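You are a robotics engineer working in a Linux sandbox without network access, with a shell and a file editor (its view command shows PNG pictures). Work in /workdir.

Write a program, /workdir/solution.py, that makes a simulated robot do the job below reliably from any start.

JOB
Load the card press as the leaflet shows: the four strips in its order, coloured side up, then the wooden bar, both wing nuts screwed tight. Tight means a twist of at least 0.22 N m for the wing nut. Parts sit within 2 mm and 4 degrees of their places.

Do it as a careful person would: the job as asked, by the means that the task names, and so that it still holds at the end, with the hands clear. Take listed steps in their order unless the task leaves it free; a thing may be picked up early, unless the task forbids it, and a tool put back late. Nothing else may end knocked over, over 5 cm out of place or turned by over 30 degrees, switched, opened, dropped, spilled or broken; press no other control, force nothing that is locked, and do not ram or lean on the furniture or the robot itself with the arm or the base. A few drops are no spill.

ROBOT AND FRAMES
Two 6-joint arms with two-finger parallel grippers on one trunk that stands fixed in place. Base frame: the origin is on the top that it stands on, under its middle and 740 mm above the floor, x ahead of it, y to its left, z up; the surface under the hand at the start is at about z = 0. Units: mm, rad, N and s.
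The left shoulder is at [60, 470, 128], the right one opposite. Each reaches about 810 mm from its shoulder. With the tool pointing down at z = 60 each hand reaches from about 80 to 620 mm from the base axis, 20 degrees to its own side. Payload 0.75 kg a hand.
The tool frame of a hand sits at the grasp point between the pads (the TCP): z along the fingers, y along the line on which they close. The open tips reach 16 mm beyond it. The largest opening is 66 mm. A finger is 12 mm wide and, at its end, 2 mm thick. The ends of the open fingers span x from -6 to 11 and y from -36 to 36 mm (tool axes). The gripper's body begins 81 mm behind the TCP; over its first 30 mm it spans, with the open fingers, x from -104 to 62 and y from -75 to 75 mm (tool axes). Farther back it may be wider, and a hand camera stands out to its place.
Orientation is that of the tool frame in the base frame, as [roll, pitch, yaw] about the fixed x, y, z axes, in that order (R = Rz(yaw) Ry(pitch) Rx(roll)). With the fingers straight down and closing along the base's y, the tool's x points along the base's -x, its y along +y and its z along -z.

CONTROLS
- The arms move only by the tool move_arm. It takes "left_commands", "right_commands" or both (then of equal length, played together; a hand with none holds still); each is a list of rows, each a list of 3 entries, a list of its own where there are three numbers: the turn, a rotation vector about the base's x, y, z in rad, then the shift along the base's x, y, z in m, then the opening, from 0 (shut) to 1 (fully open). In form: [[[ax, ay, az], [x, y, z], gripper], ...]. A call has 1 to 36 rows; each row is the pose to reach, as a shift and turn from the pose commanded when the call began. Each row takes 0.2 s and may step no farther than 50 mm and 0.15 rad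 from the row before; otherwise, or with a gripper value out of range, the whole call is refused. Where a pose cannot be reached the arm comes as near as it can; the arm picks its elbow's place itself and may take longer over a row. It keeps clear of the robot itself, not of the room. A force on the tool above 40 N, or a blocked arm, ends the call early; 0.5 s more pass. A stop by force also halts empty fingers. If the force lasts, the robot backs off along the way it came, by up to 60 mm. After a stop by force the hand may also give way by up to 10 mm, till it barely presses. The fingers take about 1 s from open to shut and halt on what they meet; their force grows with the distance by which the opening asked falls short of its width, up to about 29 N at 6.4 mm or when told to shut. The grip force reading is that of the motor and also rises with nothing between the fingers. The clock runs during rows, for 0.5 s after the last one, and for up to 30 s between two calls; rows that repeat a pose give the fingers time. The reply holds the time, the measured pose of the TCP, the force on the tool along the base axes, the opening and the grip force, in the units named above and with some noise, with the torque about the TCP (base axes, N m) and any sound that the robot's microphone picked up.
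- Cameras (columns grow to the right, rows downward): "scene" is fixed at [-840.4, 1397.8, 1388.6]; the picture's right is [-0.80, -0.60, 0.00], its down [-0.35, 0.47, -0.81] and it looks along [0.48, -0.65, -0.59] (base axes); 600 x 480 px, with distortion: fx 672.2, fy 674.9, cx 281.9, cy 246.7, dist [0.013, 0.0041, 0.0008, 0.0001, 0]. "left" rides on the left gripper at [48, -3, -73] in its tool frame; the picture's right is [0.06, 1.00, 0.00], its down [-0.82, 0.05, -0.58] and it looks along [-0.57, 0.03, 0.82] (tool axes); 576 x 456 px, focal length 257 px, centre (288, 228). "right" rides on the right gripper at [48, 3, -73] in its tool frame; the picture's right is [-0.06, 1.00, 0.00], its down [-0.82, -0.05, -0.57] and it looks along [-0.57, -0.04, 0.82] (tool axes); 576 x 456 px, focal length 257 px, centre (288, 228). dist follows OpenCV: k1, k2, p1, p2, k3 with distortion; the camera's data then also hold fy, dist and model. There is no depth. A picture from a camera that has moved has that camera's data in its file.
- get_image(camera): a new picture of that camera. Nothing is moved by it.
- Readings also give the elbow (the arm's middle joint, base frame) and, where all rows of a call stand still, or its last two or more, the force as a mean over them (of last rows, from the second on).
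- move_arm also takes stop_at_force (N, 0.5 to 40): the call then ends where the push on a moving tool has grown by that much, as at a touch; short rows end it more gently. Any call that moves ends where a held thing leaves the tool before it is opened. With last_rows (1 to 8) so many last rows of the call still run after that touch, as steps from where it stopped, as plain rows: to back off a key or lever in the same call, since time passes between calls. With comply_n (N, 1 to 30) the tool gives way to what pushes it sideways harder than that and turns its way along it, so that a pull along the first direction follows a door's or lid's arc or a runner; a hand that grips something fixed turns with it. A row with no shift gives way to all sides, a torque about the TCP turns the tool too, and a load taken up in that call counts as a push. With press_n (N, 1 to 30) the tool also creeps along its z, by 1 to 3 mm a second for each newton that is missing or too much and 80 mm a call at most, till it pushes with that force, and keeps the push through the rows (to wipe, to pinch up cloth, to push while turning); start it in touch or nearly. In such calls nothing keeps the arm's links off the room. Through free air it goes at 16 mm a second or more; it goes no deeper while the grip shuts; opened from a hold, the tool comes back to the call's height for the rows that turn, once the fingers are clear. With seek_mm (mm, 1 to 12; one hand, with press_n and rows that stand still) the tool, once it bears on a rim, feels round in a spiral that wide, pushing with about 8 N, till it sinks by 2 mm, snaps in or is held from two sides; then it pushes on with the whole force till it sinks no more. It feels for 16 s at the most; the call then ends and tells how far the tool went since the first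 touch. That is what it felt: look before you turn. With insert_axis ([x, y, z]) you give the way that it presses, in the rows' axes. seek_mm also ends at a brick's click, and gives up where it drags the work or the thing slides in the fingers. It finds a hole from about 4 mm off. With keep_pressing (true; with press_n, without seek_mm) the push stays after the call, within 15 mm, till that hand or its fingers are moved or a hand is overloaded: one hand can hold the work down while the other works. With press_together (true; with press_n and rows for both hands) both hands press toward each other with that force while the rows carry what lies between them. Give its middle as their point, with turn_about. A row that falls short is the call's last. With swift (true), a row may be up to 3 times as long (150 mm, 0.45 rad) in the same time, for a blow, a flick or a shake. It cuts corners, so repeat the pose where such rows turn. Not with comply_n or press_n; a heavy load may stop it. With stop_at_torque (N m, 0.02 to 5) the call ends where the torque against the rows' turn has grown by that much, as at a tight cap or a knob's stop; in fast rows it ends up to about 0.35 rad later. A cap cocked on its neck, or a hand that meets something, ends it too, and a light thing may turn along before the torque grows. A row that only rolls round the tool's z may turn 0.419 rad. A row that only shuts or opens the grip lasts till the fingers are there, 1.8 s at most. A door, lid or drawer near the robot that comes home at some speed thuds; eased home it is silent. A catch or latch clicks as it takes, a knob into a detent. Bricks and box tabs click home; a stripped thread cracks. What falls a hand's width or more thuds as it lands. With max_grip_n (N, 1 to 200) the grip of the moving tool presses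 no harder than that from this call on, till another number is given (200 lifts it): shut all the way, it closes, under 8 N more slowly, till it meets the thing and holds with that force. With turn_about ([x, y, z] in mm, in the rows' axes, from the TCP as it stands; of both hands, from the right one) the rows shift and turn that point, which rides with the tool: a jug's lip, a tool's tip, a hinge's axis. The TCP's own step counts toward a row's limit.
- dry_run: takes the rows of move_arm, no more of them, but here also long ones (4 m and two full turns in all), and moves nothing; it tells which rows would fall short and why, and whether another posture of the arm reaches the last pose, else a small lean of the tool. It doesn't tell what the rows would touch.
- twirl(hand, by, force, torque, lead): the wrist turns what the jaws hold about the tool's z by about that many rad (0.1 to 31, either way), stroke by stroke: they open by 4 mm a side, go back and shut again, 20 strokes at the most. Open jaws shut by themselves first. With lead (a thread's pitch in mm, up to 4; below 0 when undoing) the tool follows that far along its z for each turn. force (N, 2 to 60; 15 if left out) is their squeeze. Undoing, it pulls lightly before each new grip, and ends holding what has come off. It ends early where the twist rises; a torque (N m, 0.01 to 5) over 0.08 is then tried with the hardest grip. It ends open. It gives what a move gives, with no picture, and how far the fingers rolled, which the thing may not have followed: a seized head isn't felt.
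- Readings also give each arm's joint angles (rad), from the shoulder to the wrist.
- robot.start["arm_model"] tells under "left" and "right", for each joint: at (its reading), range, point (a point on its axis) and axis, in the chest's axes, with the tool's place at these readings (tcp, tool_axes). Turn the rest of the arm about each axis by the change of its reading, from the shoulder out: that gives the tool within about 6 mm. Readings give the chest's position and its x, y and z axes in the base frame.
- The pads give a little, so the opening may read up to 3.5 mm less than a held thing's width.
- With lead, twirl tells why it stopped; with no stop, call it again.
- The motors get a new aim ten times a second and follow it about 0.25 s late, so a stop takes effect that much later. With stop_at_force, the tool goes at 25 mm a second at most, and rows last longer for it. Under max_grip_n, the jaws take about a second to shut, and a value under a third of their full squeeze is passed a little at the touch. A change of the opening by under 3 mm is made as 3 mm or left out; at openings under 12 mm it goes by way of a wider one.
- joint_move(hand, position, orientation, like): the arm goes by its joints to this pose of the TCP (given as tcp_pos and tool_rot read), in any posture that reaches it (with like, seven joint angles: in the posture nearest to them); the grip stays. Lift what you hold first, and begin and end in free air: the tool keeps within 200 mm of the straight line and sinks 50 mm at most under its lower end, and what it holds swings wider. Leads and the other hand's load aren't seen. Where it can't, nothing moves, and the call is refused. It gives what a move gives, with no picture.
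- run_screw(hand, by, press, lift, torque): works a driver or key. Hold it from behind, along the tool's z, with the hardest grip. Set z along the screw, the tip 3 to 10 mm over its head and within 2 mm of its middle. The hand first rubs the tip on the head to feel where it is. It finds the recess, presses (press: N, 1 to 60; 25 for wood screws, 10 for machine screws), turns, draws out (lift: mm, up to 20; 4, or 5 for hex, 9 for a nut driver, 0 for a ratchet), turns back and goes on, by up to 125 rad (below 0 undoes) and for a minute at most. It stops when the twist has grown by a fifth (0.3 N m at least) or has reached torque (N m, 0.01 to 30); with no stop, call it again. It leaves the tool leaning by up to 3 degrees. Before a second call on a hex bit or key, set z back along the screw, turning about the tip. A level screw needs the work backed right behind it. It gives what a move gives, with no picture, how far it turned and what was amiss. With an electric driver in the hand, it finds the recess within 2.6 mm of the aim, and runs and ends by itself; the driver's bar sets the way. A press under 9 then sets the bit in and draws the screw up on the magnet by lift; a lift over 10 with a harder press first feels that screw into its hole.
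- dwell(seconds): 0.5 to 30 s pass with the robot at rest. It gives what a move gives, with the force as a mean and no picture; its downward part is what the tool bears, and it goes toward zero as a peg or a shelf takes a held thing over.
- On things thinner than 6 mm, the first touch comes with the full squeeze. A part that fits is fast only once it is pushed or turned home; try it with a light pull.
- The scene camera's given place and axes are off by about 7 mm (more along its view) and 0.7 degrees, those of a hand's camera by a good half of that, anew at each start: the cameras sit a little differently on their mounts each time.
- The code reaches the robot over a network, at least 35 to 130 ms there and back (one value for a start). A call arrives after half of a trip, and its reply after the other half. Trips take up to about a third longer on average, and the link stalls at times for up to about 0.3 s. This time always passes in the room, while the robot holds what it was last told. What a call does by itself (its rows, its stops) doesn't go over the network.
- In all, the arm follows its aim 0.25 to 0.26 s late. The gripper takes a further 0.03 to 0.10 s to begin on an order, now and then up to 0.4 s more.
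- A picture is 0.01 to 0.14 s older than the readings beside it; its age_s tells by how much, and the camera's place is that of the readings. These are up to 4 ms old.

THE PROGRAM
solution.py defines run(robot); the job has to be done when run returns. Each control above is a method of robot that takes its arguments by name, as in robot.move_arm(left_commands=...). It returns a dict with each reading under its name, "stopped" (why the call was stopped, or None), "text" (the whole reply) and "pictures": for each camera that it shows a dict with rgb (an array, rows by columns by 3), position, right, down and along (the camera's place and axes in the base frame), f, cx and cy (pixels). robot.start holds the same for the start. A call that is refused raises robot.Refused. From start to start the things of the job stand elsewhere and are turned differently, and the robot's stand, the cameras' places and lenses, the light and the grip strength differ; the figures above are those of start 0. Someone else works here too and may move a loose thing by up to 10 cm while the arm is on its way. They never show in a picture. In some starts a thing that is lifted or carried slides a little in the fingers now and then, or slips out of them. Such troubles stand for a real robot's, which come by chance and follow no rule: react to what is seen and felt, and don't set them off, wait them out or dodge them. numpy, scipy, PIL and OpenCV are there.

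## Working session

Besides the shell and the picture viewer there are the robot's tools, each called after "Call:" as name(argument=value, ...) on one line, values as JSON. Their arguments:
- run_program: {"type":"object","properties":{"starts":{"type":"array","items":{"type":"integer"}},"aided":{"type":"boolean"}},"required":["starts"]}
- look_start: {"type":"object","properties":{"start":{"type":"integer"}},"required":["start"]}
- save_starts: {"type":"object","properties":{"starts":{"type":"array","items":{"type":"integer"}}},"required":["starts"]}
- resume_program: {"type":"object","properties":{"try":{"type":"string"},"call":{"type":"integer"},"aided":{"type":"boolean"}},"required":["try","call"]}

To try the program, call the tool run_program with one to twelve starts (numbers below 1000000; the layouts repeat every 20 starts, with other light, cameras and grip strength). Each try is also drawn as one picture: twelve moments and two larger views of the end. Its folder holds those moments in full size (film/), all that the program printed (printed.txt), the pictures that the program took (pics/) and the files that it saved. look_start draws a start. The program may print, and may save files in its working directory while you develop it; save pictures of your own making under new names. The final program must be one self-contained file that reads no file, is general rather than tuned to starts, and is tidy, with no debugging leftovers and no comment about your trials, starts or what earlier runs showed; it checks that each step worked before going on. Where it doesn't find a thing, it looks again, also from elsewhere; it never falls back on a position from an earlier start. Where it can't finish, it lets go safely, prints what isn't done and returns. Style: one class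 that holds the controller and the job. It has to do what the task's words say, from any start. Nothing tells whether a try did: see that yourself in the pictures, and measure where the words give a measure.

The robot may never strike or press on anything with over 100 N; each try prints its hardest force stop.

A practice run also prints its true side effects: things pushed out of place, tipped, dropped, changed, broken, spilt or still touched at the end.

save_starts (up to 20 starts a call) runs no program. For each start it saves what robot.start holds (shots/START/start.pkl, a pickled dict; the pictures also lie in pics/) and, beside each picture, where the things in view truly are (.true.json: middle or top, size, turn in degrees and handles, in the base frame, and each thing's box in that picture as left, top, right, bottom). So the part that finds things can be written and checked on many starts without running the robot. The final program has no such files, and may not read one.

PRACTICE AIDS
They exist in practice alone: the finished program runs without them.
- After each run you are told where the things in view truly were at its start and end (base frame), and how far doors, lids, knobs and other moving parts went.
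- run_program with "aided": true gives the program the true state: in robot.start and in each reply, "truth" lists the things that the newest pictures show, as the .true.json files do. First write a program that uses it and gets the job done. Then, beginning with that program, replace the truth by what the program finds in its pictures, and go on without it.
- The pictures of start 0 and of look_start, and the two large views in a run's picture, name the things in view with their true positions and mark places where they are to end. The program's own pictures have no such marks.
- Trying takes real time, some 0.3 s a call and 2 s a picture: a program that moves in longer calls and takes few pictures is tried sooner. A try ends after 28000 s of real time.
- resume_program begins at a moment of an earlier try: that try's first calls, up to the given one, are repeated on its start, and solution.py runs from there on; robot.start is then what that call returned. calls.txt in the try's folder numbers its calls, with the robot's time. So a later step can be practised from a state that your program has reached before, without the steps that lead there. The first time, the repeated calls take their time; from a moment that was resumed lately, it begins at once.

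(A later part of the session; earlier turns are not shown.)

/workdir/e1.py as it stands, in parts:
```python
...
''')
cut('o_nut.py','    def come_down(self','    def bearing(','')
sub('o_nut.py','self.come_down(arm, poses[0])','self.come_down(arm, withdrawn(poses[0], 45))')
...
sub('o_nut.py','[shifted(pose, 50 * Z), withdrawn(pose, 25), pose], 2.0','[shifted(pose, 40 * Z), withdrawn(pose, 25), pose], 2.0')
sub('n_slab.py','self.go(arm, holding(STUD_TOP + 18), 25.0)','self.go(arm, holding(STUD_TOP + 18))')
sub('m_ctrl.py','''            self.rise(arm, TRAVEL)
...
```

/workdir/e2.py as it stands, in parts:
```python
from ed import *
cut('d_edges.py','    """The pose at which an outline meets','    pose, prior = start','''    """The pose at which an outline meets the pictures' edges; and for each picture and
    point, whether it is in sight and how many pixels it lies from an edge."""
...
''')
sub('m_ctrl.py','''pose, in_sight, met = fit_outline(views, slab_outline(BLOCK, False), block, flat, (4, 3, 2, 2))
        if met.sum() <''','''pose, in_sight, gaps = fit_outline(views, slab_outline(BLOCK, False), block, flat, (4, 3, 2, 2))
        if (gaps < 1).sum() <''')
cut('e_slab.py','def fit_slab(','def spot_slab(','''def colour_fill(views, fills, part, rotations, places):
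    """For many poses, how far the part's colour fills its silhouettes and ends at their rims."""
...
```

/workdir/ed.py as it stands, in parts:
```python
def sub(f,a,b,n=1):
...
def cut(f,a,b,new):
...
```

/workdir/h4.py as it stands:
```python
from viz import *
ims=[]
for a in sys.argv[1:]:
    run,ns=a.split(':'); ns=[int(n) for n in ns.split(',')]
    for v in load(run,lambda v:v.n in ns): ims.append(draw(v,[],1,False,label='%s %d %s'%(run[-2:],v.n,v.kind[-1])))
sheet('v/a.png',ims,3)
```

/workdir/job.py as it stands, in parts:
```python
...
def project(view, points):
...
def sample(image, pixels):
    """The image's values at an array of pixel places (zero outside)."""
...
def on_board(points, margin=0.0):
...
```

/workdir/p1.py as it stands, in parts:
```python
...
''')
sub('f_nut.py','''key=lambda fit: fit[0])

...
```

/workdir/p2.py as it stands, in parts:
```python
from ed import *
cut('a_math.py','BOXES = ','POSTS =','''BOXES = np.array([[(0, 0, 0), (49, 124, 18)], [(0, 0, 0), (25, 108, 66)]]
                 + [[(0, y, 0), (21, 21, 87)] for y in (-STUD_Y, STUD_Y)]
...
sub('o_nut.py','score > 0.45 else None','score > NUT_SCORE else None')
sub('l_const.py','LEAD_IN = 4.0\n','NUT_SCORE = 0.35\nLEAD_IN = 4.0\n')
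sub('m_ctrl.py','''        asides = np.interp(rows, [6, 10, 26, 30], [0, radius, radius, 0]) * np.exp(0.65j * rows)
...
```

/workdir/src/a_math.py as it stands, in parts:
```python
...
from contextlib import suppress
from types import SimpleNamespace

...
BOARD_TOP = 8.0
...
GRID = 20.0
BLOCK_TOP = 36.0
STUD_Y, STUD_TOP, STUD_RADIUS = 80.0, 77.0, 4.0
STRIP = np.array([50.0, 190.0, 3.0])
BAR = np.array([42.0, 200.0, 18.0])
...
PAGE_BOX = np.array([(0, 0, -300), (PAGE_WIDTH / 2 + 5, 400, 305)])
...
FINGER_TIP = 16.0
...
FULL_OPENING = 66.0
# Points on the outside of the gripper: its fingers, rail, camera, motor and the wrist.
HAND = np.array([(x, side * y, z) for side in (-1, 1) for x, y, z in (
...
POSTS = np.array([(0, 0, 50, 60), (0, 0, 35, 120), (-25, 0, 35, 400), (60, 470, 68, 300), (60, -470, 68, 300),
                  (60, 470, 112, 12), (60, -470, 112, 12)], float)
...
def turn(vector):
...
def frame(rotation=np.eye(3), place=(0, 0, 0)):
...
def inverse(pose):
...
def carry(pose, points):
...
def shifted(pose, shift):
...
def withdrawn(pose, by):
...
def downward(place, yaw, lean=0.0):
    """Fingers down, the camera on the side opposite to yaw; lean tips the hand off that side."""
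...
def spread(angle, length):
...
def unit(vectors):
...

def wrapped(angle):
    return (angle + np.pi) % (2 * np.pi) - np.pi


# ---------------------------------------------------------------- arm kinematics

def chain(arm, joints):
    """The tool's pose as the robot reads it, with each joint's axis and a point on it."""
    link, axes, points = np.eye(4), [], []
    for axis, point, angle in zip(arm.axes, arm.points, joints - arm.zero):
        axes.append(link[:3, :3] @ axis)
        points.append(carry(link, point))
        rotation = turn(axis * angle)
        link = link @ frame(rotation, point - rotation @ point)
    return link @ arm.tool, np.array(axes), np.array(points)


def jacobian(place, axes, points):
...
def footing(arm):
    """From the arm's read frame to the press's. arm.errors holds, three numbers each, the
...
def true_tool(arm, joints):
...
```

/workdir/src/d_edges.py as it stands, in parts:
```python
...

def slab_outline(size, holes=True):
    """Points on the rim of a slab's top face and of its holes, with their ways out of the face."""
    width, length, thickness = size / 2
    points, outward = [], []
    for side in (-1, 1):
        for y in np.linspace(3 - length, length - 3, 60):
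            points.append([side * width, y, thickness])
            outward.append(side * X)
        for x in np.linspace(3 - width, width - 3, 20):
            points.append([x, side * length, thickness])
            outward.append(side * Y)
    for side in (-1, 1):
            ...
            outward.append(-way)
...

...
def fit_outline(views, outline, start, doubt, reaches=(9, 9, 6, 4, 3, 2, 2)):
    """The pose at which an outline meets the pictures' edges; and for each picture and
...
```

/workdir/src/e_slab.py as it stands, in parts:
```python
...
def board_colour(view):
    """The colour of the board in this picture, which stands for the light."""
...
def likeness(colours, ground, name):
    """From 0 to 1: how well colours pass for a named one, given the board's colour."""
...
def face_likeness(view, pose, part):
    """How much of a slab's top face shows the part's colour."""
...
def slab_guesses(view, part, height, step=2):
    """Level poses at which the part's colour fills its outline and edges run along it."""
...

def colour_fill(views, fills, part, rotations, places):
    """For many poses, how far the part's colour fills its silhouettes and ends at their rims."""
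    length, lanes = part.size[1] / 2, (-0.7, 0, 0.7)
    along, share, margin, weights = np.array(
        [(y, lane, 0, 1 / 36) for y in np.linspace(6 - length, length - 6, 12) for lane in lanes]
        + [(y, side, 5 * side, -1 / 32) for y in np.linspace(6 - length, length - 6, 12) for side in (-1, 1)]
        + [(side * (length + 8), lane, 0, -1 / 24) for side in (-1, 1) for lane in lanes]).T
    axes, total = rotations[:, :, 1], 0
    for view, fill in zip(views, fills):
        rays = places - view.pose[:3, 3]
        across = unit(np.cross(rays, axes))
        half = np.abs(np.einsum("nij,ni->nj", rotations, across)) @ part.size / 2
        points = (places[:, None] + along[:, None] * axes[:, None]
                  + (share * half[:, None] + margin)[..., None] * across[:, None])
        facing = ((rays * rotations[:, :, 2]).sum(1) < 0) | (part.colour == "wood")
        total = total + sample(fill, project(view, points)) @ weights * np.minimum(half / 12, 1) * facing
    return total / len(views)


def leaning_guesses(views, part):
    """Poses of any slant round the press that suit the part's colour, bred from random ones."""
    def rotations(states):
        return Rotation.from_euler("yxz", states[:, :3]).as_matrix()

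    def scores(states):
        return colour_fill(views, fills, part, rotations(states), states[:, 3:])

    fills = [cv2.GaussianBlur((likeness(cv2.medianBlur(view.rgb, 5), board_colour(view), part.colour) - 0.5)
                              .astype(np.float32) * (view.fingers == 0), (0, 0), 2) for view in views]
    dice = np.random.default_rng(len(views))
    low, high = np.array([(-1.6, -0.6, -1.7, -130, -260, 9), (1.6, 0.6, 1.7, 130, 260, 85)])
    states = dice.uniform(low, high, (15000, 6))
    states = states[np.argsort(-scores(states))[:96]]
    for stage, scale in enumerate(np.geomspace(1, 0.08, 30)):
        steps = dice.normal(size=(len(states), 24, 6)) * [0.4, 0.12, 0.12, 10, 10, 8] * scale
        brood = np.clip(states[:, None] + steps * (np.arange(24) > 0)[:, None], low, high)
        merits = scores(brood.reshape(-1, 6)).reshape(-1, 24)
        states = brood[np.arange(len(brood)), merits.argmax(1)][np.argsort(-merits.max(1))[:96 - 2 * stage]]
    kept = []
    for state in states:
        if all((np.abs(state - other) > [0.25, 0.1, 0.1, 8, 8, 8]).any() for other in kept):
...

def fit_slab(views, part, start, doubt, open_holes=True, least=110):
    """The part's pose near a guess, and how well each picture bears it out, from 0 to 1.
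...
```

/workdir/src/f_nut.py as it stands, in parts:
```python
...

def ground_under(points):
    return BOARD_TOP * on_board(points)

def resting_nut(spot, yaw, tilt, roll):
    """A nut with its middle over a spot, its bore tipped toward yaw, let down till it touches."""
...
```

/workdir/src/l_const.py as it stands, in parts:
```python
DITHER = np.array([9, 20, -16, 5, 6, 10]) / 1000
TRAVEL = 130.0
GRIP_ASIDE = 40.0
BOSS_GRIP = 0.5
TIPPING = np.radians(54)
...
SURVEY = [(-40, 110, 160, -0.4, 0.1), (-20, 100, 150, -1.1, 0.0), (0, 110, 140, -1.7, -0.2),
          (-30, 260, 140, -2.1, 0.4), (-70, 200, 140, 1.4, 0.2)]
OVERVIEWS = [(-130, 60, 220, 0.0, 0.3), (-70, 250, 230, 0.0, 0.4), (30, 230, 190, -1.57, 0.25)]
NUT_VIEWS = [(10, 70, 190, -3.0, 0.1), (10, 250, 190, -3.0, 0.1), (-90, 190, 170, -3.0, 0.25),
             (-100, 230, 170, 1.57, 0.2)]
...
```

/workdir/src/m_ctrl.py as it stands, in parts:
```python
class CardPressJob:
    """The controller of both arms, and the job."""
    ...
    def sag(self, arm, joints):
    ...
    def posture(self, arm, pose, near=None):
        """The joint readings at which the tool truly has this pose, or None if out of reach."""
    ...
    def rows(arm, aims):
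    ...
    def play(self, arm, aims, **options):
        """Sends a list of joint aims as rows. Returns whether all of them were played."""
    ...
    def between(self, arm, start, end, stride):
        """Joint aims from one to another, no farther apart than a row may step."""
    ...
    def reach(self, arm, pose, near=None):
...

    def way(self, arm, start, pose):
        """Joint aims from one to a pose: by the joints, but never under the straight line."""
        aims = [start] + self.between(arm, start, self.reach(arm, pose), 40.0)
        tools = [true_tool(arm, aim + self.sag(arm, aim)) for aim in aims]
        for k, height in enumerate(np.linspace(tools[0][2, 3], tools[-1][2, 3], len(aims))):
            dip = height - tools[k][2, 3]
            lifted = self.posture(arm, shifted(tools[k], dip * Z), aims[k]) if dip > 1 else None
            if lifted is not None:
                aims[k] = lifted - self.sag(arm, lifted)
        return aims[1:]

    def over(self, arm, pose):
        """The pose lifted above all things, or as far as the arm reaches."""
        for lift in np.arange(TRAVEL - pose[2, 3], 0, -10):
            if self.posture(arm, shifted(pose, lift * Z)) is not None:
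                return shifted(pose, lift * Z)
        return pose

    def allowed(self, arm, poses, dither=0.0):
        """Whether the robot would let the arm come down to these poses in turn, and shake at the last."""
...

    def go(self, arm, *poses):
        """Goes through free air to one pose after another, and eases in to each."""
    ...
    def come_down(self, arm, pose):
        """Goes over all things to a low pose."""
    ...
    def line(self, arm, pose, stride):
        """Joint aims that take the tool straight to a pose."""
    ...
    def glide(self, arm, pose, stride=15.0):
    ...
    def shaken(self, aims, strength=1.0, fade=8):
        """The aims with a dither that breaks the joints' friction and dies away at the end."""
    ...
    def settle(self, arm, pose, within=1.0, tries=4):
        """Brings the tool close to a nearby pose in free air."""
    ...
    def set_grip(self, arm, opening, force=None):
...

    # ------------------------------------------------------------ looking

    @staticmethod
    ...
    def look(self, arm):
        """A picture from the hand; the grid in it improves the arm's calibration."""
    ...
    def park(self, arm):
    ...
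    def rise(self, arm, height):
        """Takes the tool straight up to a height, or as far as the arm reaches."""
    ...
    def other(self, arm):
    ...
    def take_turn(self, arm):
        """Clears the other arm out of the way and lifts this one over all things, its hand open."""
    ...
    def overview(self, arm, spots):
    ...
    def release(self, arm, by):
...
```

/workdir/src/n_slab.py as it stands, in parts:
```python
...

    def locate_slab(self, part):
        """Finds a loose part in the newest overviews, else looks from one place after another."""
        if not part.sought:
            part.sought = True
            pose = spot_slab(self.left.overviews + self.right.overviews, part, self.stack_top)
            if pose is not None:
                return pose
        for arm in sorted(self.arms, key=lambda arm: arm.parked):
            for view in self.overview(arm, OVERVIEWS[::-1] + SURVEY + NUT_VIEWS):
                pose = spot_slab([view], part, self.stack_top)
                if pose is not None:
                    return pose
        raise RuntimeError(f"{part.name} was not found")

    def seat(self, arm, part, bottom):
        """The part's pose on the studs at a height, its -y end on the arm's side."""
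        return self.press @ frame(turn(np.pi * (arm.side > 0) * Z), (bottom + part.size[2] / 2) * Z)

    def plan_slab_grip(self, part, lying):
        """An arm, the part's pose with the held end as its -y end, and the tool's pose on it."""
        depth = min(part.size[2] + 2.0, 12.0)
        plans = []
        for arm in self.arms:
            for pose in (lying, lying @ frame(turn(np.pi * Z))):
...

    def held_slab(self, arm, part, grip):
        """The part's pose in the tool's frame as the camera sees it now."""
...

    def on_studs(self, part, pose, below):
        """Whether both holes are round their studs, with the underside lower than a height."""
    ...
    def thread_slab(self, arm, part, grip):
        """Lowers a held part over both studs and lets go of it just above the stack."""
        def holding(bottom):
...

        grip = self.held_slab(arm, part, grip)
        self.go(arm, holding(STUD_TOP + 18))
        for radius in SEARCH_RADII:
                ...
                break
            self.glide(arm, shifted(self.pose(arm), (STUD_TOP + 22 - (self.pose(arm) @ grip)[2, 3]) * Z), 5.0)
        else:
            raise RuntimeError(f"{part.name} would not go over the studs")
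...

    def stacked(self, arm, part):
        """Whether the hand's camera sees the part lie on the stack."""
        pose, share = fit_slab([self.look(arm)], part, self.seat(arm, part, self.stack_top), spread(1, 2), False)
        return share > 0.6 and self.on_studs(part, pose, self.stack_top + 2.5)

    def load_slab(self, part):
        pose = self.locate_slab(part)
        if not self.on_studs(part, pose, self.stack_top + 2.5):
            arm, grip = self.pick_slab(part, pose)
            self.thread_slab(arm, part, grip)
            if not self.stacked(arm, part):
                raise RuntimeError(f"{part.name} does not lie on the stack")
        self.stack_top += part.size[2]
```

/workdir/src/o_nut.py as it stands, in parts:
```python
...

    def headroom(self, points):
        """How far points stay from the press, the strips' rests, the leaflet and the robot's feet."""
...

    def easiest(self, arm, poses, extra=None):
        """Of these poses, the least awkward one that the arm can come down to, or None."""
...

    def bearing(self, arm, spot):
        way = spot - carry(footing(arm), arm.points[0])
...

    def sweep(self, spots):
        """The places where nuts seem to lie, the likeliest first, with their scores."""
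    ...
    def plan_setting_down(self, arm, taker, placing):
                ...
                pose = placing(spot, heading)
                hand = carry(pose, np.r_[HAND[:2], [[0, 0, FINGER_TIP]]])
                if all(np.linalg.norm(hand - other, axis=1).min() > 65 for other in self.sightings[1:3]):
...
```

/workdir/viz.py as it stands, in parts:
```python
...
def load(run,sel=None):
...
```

```bash
cd /workdir; cat > e3.py <<'E'
from ed import *
cut('a_math.py','# Points on the outside of the gripper','POSTS = ','''# Points on the outside of the gripper: on its rail, camera, motor and wrist, then on its fingers.
HAND = np.array([(x, side * y, z) for x, y, z in (
    (12, 75, -81), (-12, 75, -81), (12, 45, -81), (-12, 45, -81), (0, 75, -105), (62, 22, -75), (62, 22, -105),
    (-55, 30, -90), (-104, 30, -100), (-104, 0, -100), (-100, 30, -150), (-50, 35, -150), (40, 30, -150),
    (0, 40, -200), (0, 25, -45), (0, 12, -10)) for side in (-1, 1)], float)
# Boxes round what is fixed, as x, y, half width, half length and top: the board, the full stack,
# the block, the deck, its brackets, the studs, the strips' rests and the room that the nuts take.
FIXTURES = np.array(
    [(-20, 0, 150, 350, BOARD_TOP), (0, 0, 25, 100, BAR_TOP), (0, 0, 23, 108, BLOCK_TOP), (0, 0, 40, 115, 16)]
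    + [(side * x, end * y, *size) for side in (-1, 1) for end in (-1, 1)
       for x, y, *size in ((45, 103, 4, 14, 18), (37, 120, 12, 4, 18))]
    + [(0, y, 5, 5, STUD_TOP) for y in (-STUD_Y, STUD_Y)]
    + [(x, y, 18, 5, 18) for x in (-15, 75) for y in (-295, -185, 185, 295)]
    + [(0, y, 21, 21, 87) for y in (-STUD_Y, STUD_Y)], float)
# Posts round the trunk and the arms' feet, as x, y, radius and height in the base frame.
''')
sub('a_math.py','BLOCK_TOP = 36.0','BLOCK_TOP, BAR_TOP = 36.0, 66.0')
sub('a_math.py','STUD_Y, STUD_TOP, STUD_RADIUS = 80.0, 77.0, 4.0','STUD_Y, STUD_TOP = 80.0, 77.0')
sub('a_math.py','''def wrapped(angle):
    return (angle + np.pi) % (2 * np.pi) - np.pi
''','''def wrapped(angle):
    return (angle + np.pi) % (2 * np.pi) - np.pi


def ground_under(points, stack_top=BAR_TOP, margin=0.0):
    """The height of the table, or of what is fixed on it, under each point."""
    boxes = FIXTURES[:-2].copy()
    boxes[1, 4] = stack_top
    under = (np.abs(points[..., None, :2] - boxes[:, :2]) < boxes[:, 2:4] + margin).all(-1)
    return (under * boxes[:, 4]).max(-1)


def finger_points(opening):
    """Points on the lower ends of the fingers, in the tool's frame."""
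    return np.array([(x * (6 + 0.25 * up), side * (opening / 2 + out * (2 + 0.45 * up)), FINGER_TIP - up)
                     for up in (0, 8, 20, 40) for x in (-1, 0, 1) for side in (-1, 1) for out in (0, 0.5, 1)])
''')
cut('f_nut.py','def ground_under(','def resting_nut(','')
cut('o_nut.py','    def headroom(self','    def easiest(','')
cut('o_nut.py','    def bearing(self','    def sweep(','')
sub('o_nut.py','np.r_[HAND[:2], [[0, 0, FINGER_TIP]]]','np.r_[HAND[-4:], [[0, 0, FINGER_TIP]]]')
cut('m_ctrl.py','    def way(self','    def go(self','''    def way(self, arm, start, pose):
        """Joint aims from one to a pose: by the joints, but never under the straight line."""
        aims = [start] + self.between(arm, start, self.reach(arm, pose), 40.0)
        tools = [true_tool(arm, aim + self.sag(arm, aim)) for aim in aims]
        for k, height in enumerate(np.linspace(tools[0][2, 3], tools[-1][2, 3], len(aims))):
            dip = height - tools[k][2, 3]
            lifted = self.posture(arm, shifted(tools[k], dip * Z), aims[k]) if dip > 1 else None
            if lifted is not None:
                aims[k] = lifted - self.sag(arm, lifted)
        return aims[1:]

    def over(self, arm, pose):
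        """The pose lifted above all things, or as far as the arm reaches."""
        for lift in np.arange(TRAVEL - pose[2, 3], 0, -10):
            if self.posture(arm, shifted(pose, lift * Z)) is not None:
                return shifted(pose, lift * Z)
        return pose

''')
sub('m_ctrl.py','''    # ------------------------------------------------------------ looking
''','''    # ------------------------------------------------------------ planning

    def bearing(self, arm, spot):
        way = spot - carry(footing(arm), arm.points[0])
        return np.arctan2(way[1], way[0])

    def nearest_arms(self, spot):
        return sorted(self.arms, key=lambda arm: np.linalg.norm(spot - carry(footing(arm), arm.points[0])))

    def headroom(self, points):
        """How far points stay from the press, the strips' rests, the leaflet and the robot's feet."""
        from_boxes = np.abs(points[:, None] - FIXTURES[1:, :3] * [1, 1, 0]) - FIXTURES[1:, 2:]
        from_page = np.abs(carry(inverse(self.page), points)[:, None] - PAGE_BOX[0]) - PAGE_BOX[1]
        base = carry(inverse(footing(self.left)), points)[:, None]
        from_posts = np.stack([np.linalg.norm(base[..., :2] - POSTS[:, :2], axis=2) - POSTS[:, 2],
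                               base[..., 2] - POSTS[:, 3]], 2)
        return min(np.linalg.norm(np.maximum(gaps, 0), axis=2).min() for gaps in (from_boxes, from_page, from_posts))

    def too_low(self, pose, opening):
        """How far the fingers would stand in the table, or in what is fixed on it."""
        points = carry(pose, finger_points(opening))
        return (ground_under(points, self.stack_top, 1.0) - points[:, 2]).max()

    def awkwardness(self, arm, poses, hand=HAND):
        """A cost of going to all these poses; infinite where one is out of reach or has no room."""
        rooms = [self.headroom(carry(pose, hand)) for pose in poses]
        if min(rooms) < 4:
            return np.inf
        cost = 0.0
        for pose, room in zip(poses, rooms):
            joints = self.posture(arm, pose)
            if joints is None:
                return np.inf
            cost += (8 * max(0, 0.95 - joints[2]) + 4 * max(0, 0.7 - joints[4]) + 0.1 * joints[5] ** 2
                     + max(0, 28 - room) ** 2 / 60)
        return cost

    def allowed(self, arm, poses, dither=0.0):
        """Whether, with the other arm parked, the robot would let this one come down to these poses
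        in turn and shake at the last."""
        self.park(self.other(arm))
        aims = [arm.aim]
        for pose in [self.over(arm, poses[0])] + poses:
            way = self.way(arm, aims[-1], pose)
            aims += way[::-(len(way) // 7 + 1)][::-1]
        aims += [aims[-1] + side * dither * DITHER for side in (-1, 1)]
        return "every row is in reach" in self.robot.dry_run(**self.rows(arm, aims[1:]))["text"]

    # ------------------------------------------------------------ looking
''')
cut('e_slab.py','def colour_fill(','def fit_slab(','''def colour_fill(views, fills, part, rotations, places):
    """For many poses, how far the part's colour fills its silhouettes and ends at their rims."""
    length, lanes = part.size[1] / 2, (-0.7, 0, 0.7)
    along, share, margin, weights = np.array(
        [(y, lane, 0, 1 / 36) for y in np.linspace(6 - length, length - 6, 12) for lane in lanes]
        + [(y, side, 5 * side, -1 / 32) for y in np.linspace(6 - length, length - 6, 12) for side in (-1, 1)]
        + [(side * (length + 8), lane, 0, -1 / 24) for side in (-1, 1) for lane in lanes]).T
    axes, total = rotations[:, :, 1], 0
    for view, fill in zip(views, fills):
        rays = places - view.pose[:3, 3]
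        across = unit(np.cross(rays, axes))
        half = np.abs(np.einsum("nij,ni->nj", rotations, across)) @ part.size / 2
        points = (places[:, None] + along[:, None] * axes[:, None]
                  + (share * half[:, None] + margin)[..., None] * across[:, None])
        facing = ((rays * rotations[:, :, 2]).sum(1) < 0) | (part.colour == "wood")
        total = total + sample(fill, project(view, points)) @ weights * np.minimum(half / 12, 1) * facing
    return total / len(views)


def buried(places, stack_top):
    """Whether slabs with their middles at these places would lie inside the press."""
    return (np.abs(places) < [22, 130, stack_top - 0.5]).all(-1)


def leaning_guesses(views, part, stack_top):
    """Poses of any slant on the board that suit the part's colour, bred from random ones."""
    def rotations(states):
        return Rotation.from_euler("yxz", states[:, :3]).as_matrix()

    def scores(states):
        return colour_fill(views, fills, part, rotations(states), states[:, 3:]) - buried(states[:, 3:], stack_top)

    fills = [cv2.GaussianBlur((likeness(cv2.medianBlur(view.rgb, 5), board_colour(view), part.colour) - 0.5)
                              .astype(np.float32) * (view.fingers == 0), (0, 0), 2) for view in views]
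    dice = np.random.default_rng()
    low, high = np.array([(-1.3, -0.6, -1.7, -170, -320, 9), (1.3, 0.6, 1.7, 130, 320, 85)])
    states = dice.uniform(low, high, (20000, 6))
    states = states[np.argsort(-scores(states))[:96]]
    for stage, scale in enumerate(np.geomspace(1, 0.08, 30)):
        steps = dice.normal(size=(len(states), 24, 6)) * [0.4, 0.12, 0.12, 10, 10, 8] * scale
        brood = np.clip(states[:, None] + steps * (np.arange(24) > 0)[:, None], low, high)
        merits = scores(brood.reshape(-1, 6)).reshape(-1, 24)
        states = brood[np.arange(len(brood)), merits.argmax(1)][np.argsort(-merits.max(1))[:96 - 2 * stage]]
    kept = []
    for state in states:
        if all((np.abs(state - other) > [0.25, 0.1, 0.1, 8, 8, 8]).any() for other in kept):
            kept.append(state)
    return [frame(rotations(state[None])[0], state[3:]) for state in kept[:8]]


''')
cut('e_slab.py','def fit_slab(',None,'''def fit_slab(views, part, start, doubt, least=110):
    """The part's pose near a guess, and how well each picture bears it out, from 0 to 1.

    With fewer points of the outline in sight than least, the rest count as missed. The holes
    count unless the part lies on its side or the studs may fill them."""
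    on_studs = np.abs(start[:2, 3]).max() < 6 and start[2, 3] - part.size[2] / 2 < STUD_TOP - 1
    holes = part.size[0] > part.size[2] and not on_studs
    pose, in_sight, gaps = fit_outline(views, slab_outline(part.size, holes), start, doubt)
    hole_seen = not holes or (gaps[:, -48:] < 2).reshape(-1, 2, 24).sum(2).max(1) >= 12
    return pose, hole_seen * (gaps < 1).sum(1) / np.maximum(in_sight.sum(1), least)


def spot_slab(views, part, stack_top, page, leaning):
    """The part's pose, wherever it lies in the pictures, or None; and the evidence for it."""
    guesses = leaning_guesses(views, part, stack_top) if leaning else []
    for height in {max(BOARD_TOP + 14, part.size[2] + 5), part.size[2] + 7, stack_top + part.size[2]}:
        guesses += [guess for view in views for guess in slab_guesses(view, part, height)]
    best, most = None, 0.0
    for guess in guesses:
        seen = [view for view in views if face_likeness(view, guess, part) > 0.15]
        if not seen:
            continue
        pose, shares = fit_slab(seen, part, guess, spread(5, 5), 170)
        shares *= [min(1.0, 0.4 + 0.7 * face_likeness(view, pose, part)) for view in seen]
        printed = carry(inverse(page), pose[:3, 3])[2] < 10
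        if shares.max() > 0.6 and (shares ** 3).sum() > most and not printed and not buried(pose[:3, 3], stack_top):
            best, most = pose, (shares ** 3).sum()
    return best, most
''')
cut('n_slab.py','    def locate_slab(','    def seat(','''    def locate_slab(self, part):
        """Finds a loose part in the first overviews, else looks from one place after another.

        Returns its pose, and the part as it lies: a bar on its side is narrow and tall."""
        shapes = [part]
        if not part.sought:
            part.sought = True
            pose, _ = spot_slab(self.left.overviews + self.right.overviews, part, self.stack_top, self.page, False)
            if pose is not None:
                return pose, part
        if part.colour == "wood":
            shapes.append(SimpleNamespace(**{**vars(part), "size": part.size[::-1]}))
        arms = sorted(self.arms, key=lambda arm: arm.parked)
        for spots in (OVERVIEWS + SURVEY[:4], NUT_VIEWS + SURVEY[1:]):
            for arm in arms:
                views = list(self.overview(arm, spots))
                (pose, _), shape = max(((spot_slab(views, shape, self.stack_top, self.page, True), shape)
                                        for shape in shapes), key=lambda find: find[0][1])
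                if pose is not None:
                    return pose, shape
        raise RuntimeError(f"{part.name} was not found")

''')
cut('n_slab.py','    def plan_slab_grip(','    def held_slab(','''    def slab_holds(self, part, pose):
        """The tool's poses across the part's width, in its frame, at which the fingers have room;
        with the opening, how far the ground keeps them from their full depth, and a cost."""
        depth = min(part.size[2] + 2.0, 12.0)
        for aside, lean, slack in product((40, 55, 25, 70, 10), (-0.1, -0.2, -0.3, -0.4, -0.5, 0.1), (16, 8)):
            hold = withdrawn(downward([0, -aside, part.size[2] / 2 - depth], np.pi / 2, lean), FINGER_TIP)
            raised = max(0.0, self.too_low(pose @ hold, part.size[0]) / pose[2, 2])
            hold = shifted(hold, raised * Z)
            early = max(0.0, self.too_low(pose @ hold, part.size[0] + slack))
            if depth - raised > 1.2 and early < 4:
                cost = (abs(aside - 40) / 12 + 3 * abs(lean) + 2 * (lean > 0) + (slack < 16) + early
                        + 8 * (raised / depth) ** 2)
                yield hold, part.size[0] + slack, raised, cost

    def plan_slab_grip(self, part, lying):
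        """An arm, the part's pose with the held end as its -y end, and the hold on it."""
        plans, least = [], np.inf
        for pose in (lying, lying @ frame(turn(np.pi * Z))):
            for *hold, cost in sorted(self.slab_holds(part, pose), key=lambda hold: hold[-1]):
                for arm in self.arms if cost < least + 4 else []:
                    tools = [pose @ hold[0], pose @ shifted(hold[0], 80 * Z),
                             self.seat(arm, part, STUD_TOP + 20) @ hold[0]]
                    total = cost + self.awkwardness(arm, tools, HAND[:-4]) + 3 * (arm.side * pose[1, 3] < 0)
                    least = min(least, total)
                    if np.isfinite(total):
                        plans.append((total, arm, pose, hold, tools))
        for _, arm, pose, hold, tools in sorted(plans, key=lambda plan: plan[0])[:12]:
            if self.allowed(arm, tools[1::-1]):
                return arm, pose, hold
        return None

    def pick_slab(self, part, arm, pose, hold, opening, raised):
        """Grips a part by its long edges and lifts it. Returns its pose in the tool's frame."""
        def tool(above):
            return pose @ shifted(hold, above * Z)

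        self.take_turn(arm)
        self.come_down(arm, tool(80))
        views = [self.look(arm)]
        pose, shares = fit_slab(views, part, pose, spread(3, 5))
        if shares[-1] > 0.6:
            self.settle(arm, tool(25), 2.0, 2)
            views.append(self.look(arm))
            pose, shares = fit_slab(views, part, pose, spread(2, 3))
        if shares[-1] <= 0.6:
            raise RuntimeError(f"{part.name} is not where it was seen")
        if opening < FULL_OPENING - 8:
            self.set_grip(arm, opening)
        if raised > 1:
            self.settle(arm, tool(7), 1.0, 3)
            self.play(arm, self.shaken(self.line(arm, tool(-1.2), 1.5)))
        else:
            self.settle(arm, tool(0), 1.3, 3)
        self.set_grip(arm, 0, part.squeeze)
        if abs(arm.opening - part.size[0]) > 4.5:
            self.release(arm, FULL_OPENING)
            raise RuntimeError(f"{part.name} was missed")
        arm.source = self.pose(arm)
        return inverse(arm.source) @ pose

    def topple_slab(self, part, pose):
        """Pushes a part that stands on its long edge over, to the side where there is room."""
        corners = carry(pose, slab_corners(part.size))
        top = corners[np.argsort(corners[:, 2])[-4 if part.size[0] < part.size[2] else -2:]].mean(0)
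        yaw, plans = np.arctan2(pose[1, 1], pose[0, 1]), []
        for half, side, lean, aside in product((0, np.pi), (-1, 1), (0, -0.3, 0.3), (0, -50, 50)):
            start = withdrawn(downward(top + aside * pose[:3, 1] - 8 * Z, yaw + half, lean), FINGER_TIP)
            end = shifted(start, side * 55 * start[:3, 1])
            landing = top * [1, 1, 0] + 15 * Z + np.outer([-90, -45, 0, 45, 90], pose[:3, 1]) + side * 40 * start[:3, 1]
            if max(self.too_low(tool, FULL_OPENING) for tool in (start, end)) < 0:
                for arm in self.arms:
                    cost = (self.awkwardness(arm, [start, end], HAND[:-4]) + abs(lean) + abs(aside) / 50
                            + max(0, 20 - self.headroom(landing)) / 4 + (~on_board(landing)).mean())
                    plans.append((cost, arm, start, end))
        for cost, arm, start, end in sorted(plans, key=lambda plan: plan[0])[:12]:
            if np.isfinite(cost) and self.allowed(arm, [withdrawn(start, 30), start, end]):
                self.take_turn(arm)
                self.come_down(arm, withdrawn(start, 30))
                self.settle(arm, start, 2.0, 2)
                self.glide(arm, end, 3.0)
                return
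        raise RuntimeError(f"{part.name} is out of reach")

''')
cut('n_slab.py','    def held_slab(','    def on_studs(','''    def lift_slab(self, arm, part, grip):
        """Raises a held part till all of it is above the studs. Returns its pose in the tool's frame."""
        for _ in range(3):
            short = STUD_TOP + 18 - carry(self.pose(arm) @ grip, slab_corners(part.size))[:, 2].min()
            if short < 10:
                break
            self.rise(arm, self.pose(arm)[2, 3] + short)
            grip = self.held_slab(arm, part, grip)
        return grip

    def held_slab(self, arm, part, grip):
        """The part's pose in the tool's frame as the camera sees it now."""
        view = self.look(arm)
        if abs(arm.opening - part.size[0]) > 4.5:
            raise RuntimeError(f"{part.name} slipped out of the fingers")
        tips = frame(place=(FINGER_TIP - 3) * Z)
        for pivot, slide in ((0, 0), (0.08, 0), (-0.08, 0), (0, 6), (0, -6), (0.18, 0), (-0.18, 0),
                             (0.3, 0), (-0.3, 0)):
            guess = view.tool @ tips @ frame(turn(pivot * Y), slide * X) @ inverse(tips) @ grip
            pose, shares = fit_slab([view], part, guess, spread(3, 3))
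            if shares[0] > 0.7:
                return inverse(view.tool) @ pose
        raise RuntimeError(f"{part.name} lies askew in the fingers")

''')
sub('n_slab.py','''        grip = self.held_slab(arm, part, grip)
        self.go(arm, holding(STUD_TOP + 18))''','''        self.go(arm, holding(STUD_TOP + 18))''')
sub('n_slab.py','''            self.glide(arm, shifted(self.pose(arm), (STUD_TOP + 22 - (self.pose(arm) @ grip)[2, 3]) * Z), 5.0)
''','''            self.glide(arm, shifted(self.pose(arm), (STUD_TOP + 22 - (self.pose(arm) @ grip)[2, 3]) * Z), 5.0)
''')
cut('n_slab.py','    def stacked(',None,'''    def stacked(self, arm, part):
        """Whether the hand's camera sees the part lie on the stack."""
        pose, shares = fit_slab([self.look(arm)], part, self.seat(arm, part, self.stack_top), spread(1, 2))
        return shares[0] > 0.6 and self.on_studs(part, pose, self.stack_top + 2.5)

    def load_slab(self, part):
        pose, shape = self.locate_slab(part)
        if shape is not part or pose[2, 2] < 0.6:
            self.topple_slab(shape, pose)
            pose, shape = self.locate_slab(part)
        if shape is not part or not self.on_studs(part, pose, self.stack_top + 2.5):
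            plan = self.plan_slab_grip(part, pose) if shape is part else None
            if plan is None:
                raise RuntimeError(f"the fingers do not get at {part.name}")
            arm, pose, hold = plan
            grip = self.pick_slab(part, arm, pose, *hold)
            self.thread_slab(arm, part, self.lift_slab(arm, part, grip))
            if not self.stacked(arm, part):
                raise RuntimeError(f"{part.name} does not lie on the stack")
        self.stack_top += part.size[2]
''')
sub('d_edges.py','def slab_outline(','''def slab_corners(size):
    return np.array(list(product((-0.5, 0.5), repeat=3))) * size


def slab_outline(''')
sub('a_math.py','from types import','from itertools import product\nfrom types import')
sub('l_const.py','GRIP_ASIDE = 40.0\n','')
E
python3 e3.py; ./build.sh; cat > h10.py <<'E'
from viz import *
import re,time
def part(c): return SimpleNamespace(name=c,colour=c,size=BAR if c=='wood' else STRIP)
for run in sys.argv[1:]:
    txt=open('runs/%s/dev.txt'%run).read()
    for m in re.finditer(r'\[(\d+)\] mark dropped (\w+)',txt):
        n,c=int(m[1]),m[2]; V=load(run,lambda v:n<v.n<=n+11 and v.kind[-1]=='<genexpr>')[:4]; p=part(c)
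        j=CardPressJob.__new__(CardPressJob); j.__dict__.update(pickle.load(open('runs/%s/state_%d.pkl'%(run,n),'rb'))); j.allowed=lambda *a:True
        t=time.time(); pose,ev=spot_slab(V,p,48 if c=='wood' else 36,j.page,True); t=time.time()-t
        if pose is None: print(run[-2:],n,c,'none'); continue
        T=[x for v in V for x in v.truth if ('bar' if c=='wood' else 'strip') in x['name']]; tr=min(T,key=lambda x:np.linalg.norm(x['centre']-V[0].P-pose[:3,3]))
        t2=time.time(); plan=j.plan_slab_grip(p,pose); t2=time.time()-t2
        print(run[-2:],n,c,'%.1fs'%t,'%.2f'%ev,pose[:3,3].round(),'tilt %.0f'%np.degrees(np.arccos(pose[2,2])),'| true',tr['centre']-V[0].P,tr['tilt'],'| %.1fs'%t2,plan and (plan[0].name,carry(plan[2][0],16*Z).round(1),round(float(np.arcsin(plan[2][0][1,2])),2),float(plan[2][1]),round(float(plan[2][2]),1)))
E
python3 h10.py 029_start3{0,1,2,3,4,5}
```

```text
30 65 red 15.1s 2.21 [   2. -179.   25.] tilt 10 | true [   2. -179.   25.] 10 | 1.4s ('right', array([  0. , -40. ,  -3.5]), 0.1, 66.0, 0.0)
30 86 black 14.0s 0.61 [ 42. -22.  27.] tilt 48 | true [ 42. -44.  27.] 47 | 0.0s None
30 109 white none
30 132 wood 13.8s 0.88 [-132.  138.   20.] tilt 9 | true [-133.  138.   20.] 9 | 0.9s ('left', array([  0., -40.,  -3.]), 0.1, 58.0, 0.0)
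31 79 red 15.1s 1.72 [  31. -145.   27.] tilt 15 | true [  31. -145.   28.] 16 | 1.5s ('right', array([  0. , -40. ,  -3.5]), 0.2, 66.0, 0.0)
31 102 black 13.7s 1.34 [  76. -189.   19.] tilt 1 | true [  76. -188.   20.] 0 | 1.6s ('right', array([  0. , -40. ,  -3.5]), 0.2, 66.0, 0.0)
31 127 blue 15.1s 1.84 [ 15. 156.  47.] tilt 22 | true [ 15. 156.  47.] 23 | 1.3s ('left', array([  0. , -40. ,  -3.5]), 0.1, 66.0, 0.0)
31 141 wood 13.4s 0.44 [ 164. -105.   51.] tilt 12 | true [-154.  264.   17.] 0 | 1.3s ('right', array([  0., -40.,  -3.]), 0.3, 58.0, 0.0)
32 67 black 13.7s 1.85 [  71. -154.   18.] tilt 3 | true [  71. -154.   18.] 3 | 0.7s ('right', array([  0. , -40. ,  -3.5]), 0.1, 66.0, 0.0)
32 89 red 14.1s 1.26 [  31. -137.   27.] tilt 25 | true [  31. -137.   28.] 27 | 1.3s ('right', array([  0. , -40. ,  -3.5]), 0.1, 66.0, 0.0)
32 114 white 12.7s 1.80 [ 67. 143.  18.] tilt 3 | true [ 67. 143.  18.] 3 | 0.8s ('left', array([  0. , -40. ,  -1.7]), 0.1, 66.0, 1.8)
32 136 wood 14.6s 0.76 [-120.  129.   17.] tilt 1 | true [-120.  129.   17.] 0 | 1.1s ('left', array([  0., -40.,  -3.]), 0.1, 58.0, 0.0)
33 66 blue 13.4s 2.02 [  5. 188.  24.] tilt 9 | true [  5. 189.  25.] 9 | 1.5s ('left', array([  0. , -40. ,  -3.5]), 0.1, 66.0, 0.0)
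33 89 red 12.6s 2.24 [ 44. -73.  24.] tilt 37 | true [ 44. -73.  24.] 36 | 0.1s None
33 111 black 13.6s 1.21 [  87. -222.   18.] tilt 2 | true [  87. -222.   20.] 0 | 1.6s ('right', array([  0. , -40. ,  -3.5]), 0.4, 66.0, 0.0)
33 125 wood 14.2s 0.70 [-197.  183.   15.] tilt 4 | true [-198.  183.   15.] 4 | 1.6s ('left', array([  0., -40.,  -3.]), 0.1, 58.0, 0.0)
34 66 red 12.7s 2.98 [ 43. -47.  23.] tilt 37 | true [ 43. -46.  24.] 36 | 0.0s None
34 87 black 14.8s 2.80 [ 50. -36.  23.] tilt 35 | true [ 49. -35.  23.] 34 | 0.0s None
34 101 blue 11.9s 1.24 [-15. 240.  20.] tilt 0 | true [-15. 240.  20.] 0 | 1.3s ('left', array([  0. , -40. ,  -3.5]), 0.1, 66.0, 0.0)
34 113 wood 14.6s 0.58 [-139.  244.   17.] tilt 1 | true [-139.  244.   17.] 0 | 1.4s ('left', array([  0., -40.,  -3.]), 0.1, 58.0, 0.0)
35 66 blue 14.3s 2.47 [ 12. 155.  47.] tilt 24 | true [ 12. 155.  48.] 24 | 1.5s ('left', array([  0. , -40. ,  -3.5]), 0.1, 66.0, 0.0)
35 89 red 13.8s 2.13 [   4. -185.   25.] tilt 9 | true [   4. -185.   25.] 9 | 1.2s ('right', array([  0. , -40. ,  -3.5]), 0.1, 66.0, 0.0)
35 112 white 13.3s 0.48 [ 77. 188.  19.] tilt 1 | true [ 77. 187.  20.] 0 | 1.2s ('left', array([  0. , -40. ,  -3.5]), 0.1, 66.0, 0.0)
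35 133 wood 13.4s 0.76 [-92. 221.  17.] tilt 1 | true [-92. 221.  17.] 0 | 1.3s ('left', array([  0., -40.,  -3.]), 0.1, 58.0, 0.0)
```

```bash
cd /workdir; cat > h11.py <<'E'
from viz import *
for run,n,c,g in [('029_start30',109,'white',(73,243,19.5)),('029_start35',112,'white',(77,187,19.5)),('029_start30',51,'black',(75,-240,19.5)),('029_start34',51,'white',(75,240,19.5)),('029_start33',51,'white',(75,240,19.5))]:
    V=load(run,lambda v:(n<v.n<=n+11 if n>51 else 10<v.n<45) and v.kind[-1]=='<genexpr>'); p=SimpleNamespace(colour=c,size=STRIP); pose=frame(place=g)
    for v in V:
        face = np.mgrid[-15:16:10, -65:66:10, 0:1].reshape(3, -1).T + Z * 1.5
        px=project(v,carry(pose,face)); seen=((px > 0) & (px < 2 * v.centre)).all(1) & (sample(v.fingers, px) == 0)
        if seen.sum()>10: print(run[-2:],v.n,c,seen.sum(),np.median(sample(v.rgb,px[seen]),0),board_colour(v),'%.2f'%face_likeness(v,pose,p),fit_slab([v],p,pose,spread(1,1),170)[1])
E
python3 h11.py;  python3 h4.py 029_start30:113,115,117,119,93,95
```

```text
30 113 white 24 [191. 190. 188.] [111. 115. 122.] 1.00 [0.48]
30 115 white 56 [118.  115.5 111. ] [107.6 110.  114. ] 0.13 [0.97]
30 117 white 31 [167. 166. 165.] [ 99.9 105.  113. ] 1.00 [0.58]
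35 115 white 43 [229. 231. 235.] [119. 129. 145.] 0.86 [0.]
35 117 white 56 [170.  171.5 172. ] [130. 140. 156.] 0.47 [0.92]
35 119 white 23 [220. 221. 226.] [134. 144. 158.] 0.81 [0.56]
35 121 white 12 [144.5 144.5 145.5] [125. 134. 148.] 0.01 [0.46]
30 19 black 16 [41. 41. 43.] [106. 109. 115.] 1.00 [0.41]
30 24 black 22 [41. 42. 44.] [125. 128. 135.] 1.00 [0.64]
30 26 black 29 [45. 44. 47.] [134. 136. 141.] 1.00 [0.51]
30 30 black 46 [50. 50. 53.] [154.35 151.   151.35] 1.00 [0.71]
30 32 black 16 [57.  56.5 59.5] [141. 147. 154.] 1.00 [0.46]
30 34 black 30 [45. 45. 48.] [135. 134. 139.] 1.00 [0.46]
30 36 black 56 [51.5 52.  55. ] [147.  149.  156.8] 1.00 [0.76]
30 38 black 56 [36.5 36.5 37. ] [119.2 125.  133. ] 1.00 [0.96]
30 40 black 56 [45. 44. 47.] [111. 116. 125.] 1.00 [0.79]
30 42 black 50 [45. 45. 48.] [115. 121. 132.] 1.00 [0.62]
30 44 black 56 [44.5 44.  47. ] [104.  109.  118.2] 1.00 [0.79]
34 11 white 46 [223.5 227.5 228. ] [129. 137. 148.] 1.00 [0.68]
34 13 white 16 [240.  244.  244.5] [130.  138.4 150.4] 1.00 [0.49]
34 15 white 30 [229.  232.  232.5] [133. 140. 152.] 1.00 [0.54]
34 17 white 56 [223.  225.  226.5] [152. 161. 175.] 0.77 [0.77]
34 19 white 56 [214. 215. 215.] [147.  154.8 167. ] 0.82 [0.83]
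34 26 white 56 [230. 226. 226.] [131.   134.05 146.  ] 1.00 [0.91]
34 28 white 56 [252.  247.5 248.5] [153.   157.   169.65] 1.00 [0.93]
34 38 white 28 [241.  237.  237.5] [138. 142. 155.] 1.00 [0.54]
34 40 white 34 [250. 246. 247.] [132.  136.9 151. ] 1.00 [0.59]
34 42 white 22 [243. 239. 239.] [130.   134.85 147.  ] 1.00 [0.49]
33 11 white 46 [244.5 239.  236. ] [152. 160. 178.] 0.94 [0.75]
33 13 white 16 [255. 255. 255.] [165. 173. 191.] 1.00 [0.52]
33 15 white 35 [255. 255. 253.] [163.95 171.95 190.  ] 1.00 [0.66]
33 17 white 56 [254.  254.5 254.5] [193.   203.   218.65] 0.30 [1.]
33 19 white 56 [202. 201. 203.] [159. 167. 182.] 0.41 [1.]
33 26 white 56 [254. 253. 252.] [156. 164. 182.] 1.00 [0.91]
33 28 white 56 [244.  238.5 238. ] [153. 161. 180.] 1.00 [0.94]
33 38 white 16 [255. 250. 250.] [155. 163. 182.] 1.00 [0.43]
33 40 white 30 [196. 195. 199.] [101. 108. 121.] 1.00 [0.57]
33 42 white 18 [235. 234. 238.] [124.15 133.   149.  ] 1.00 [0.46]
```

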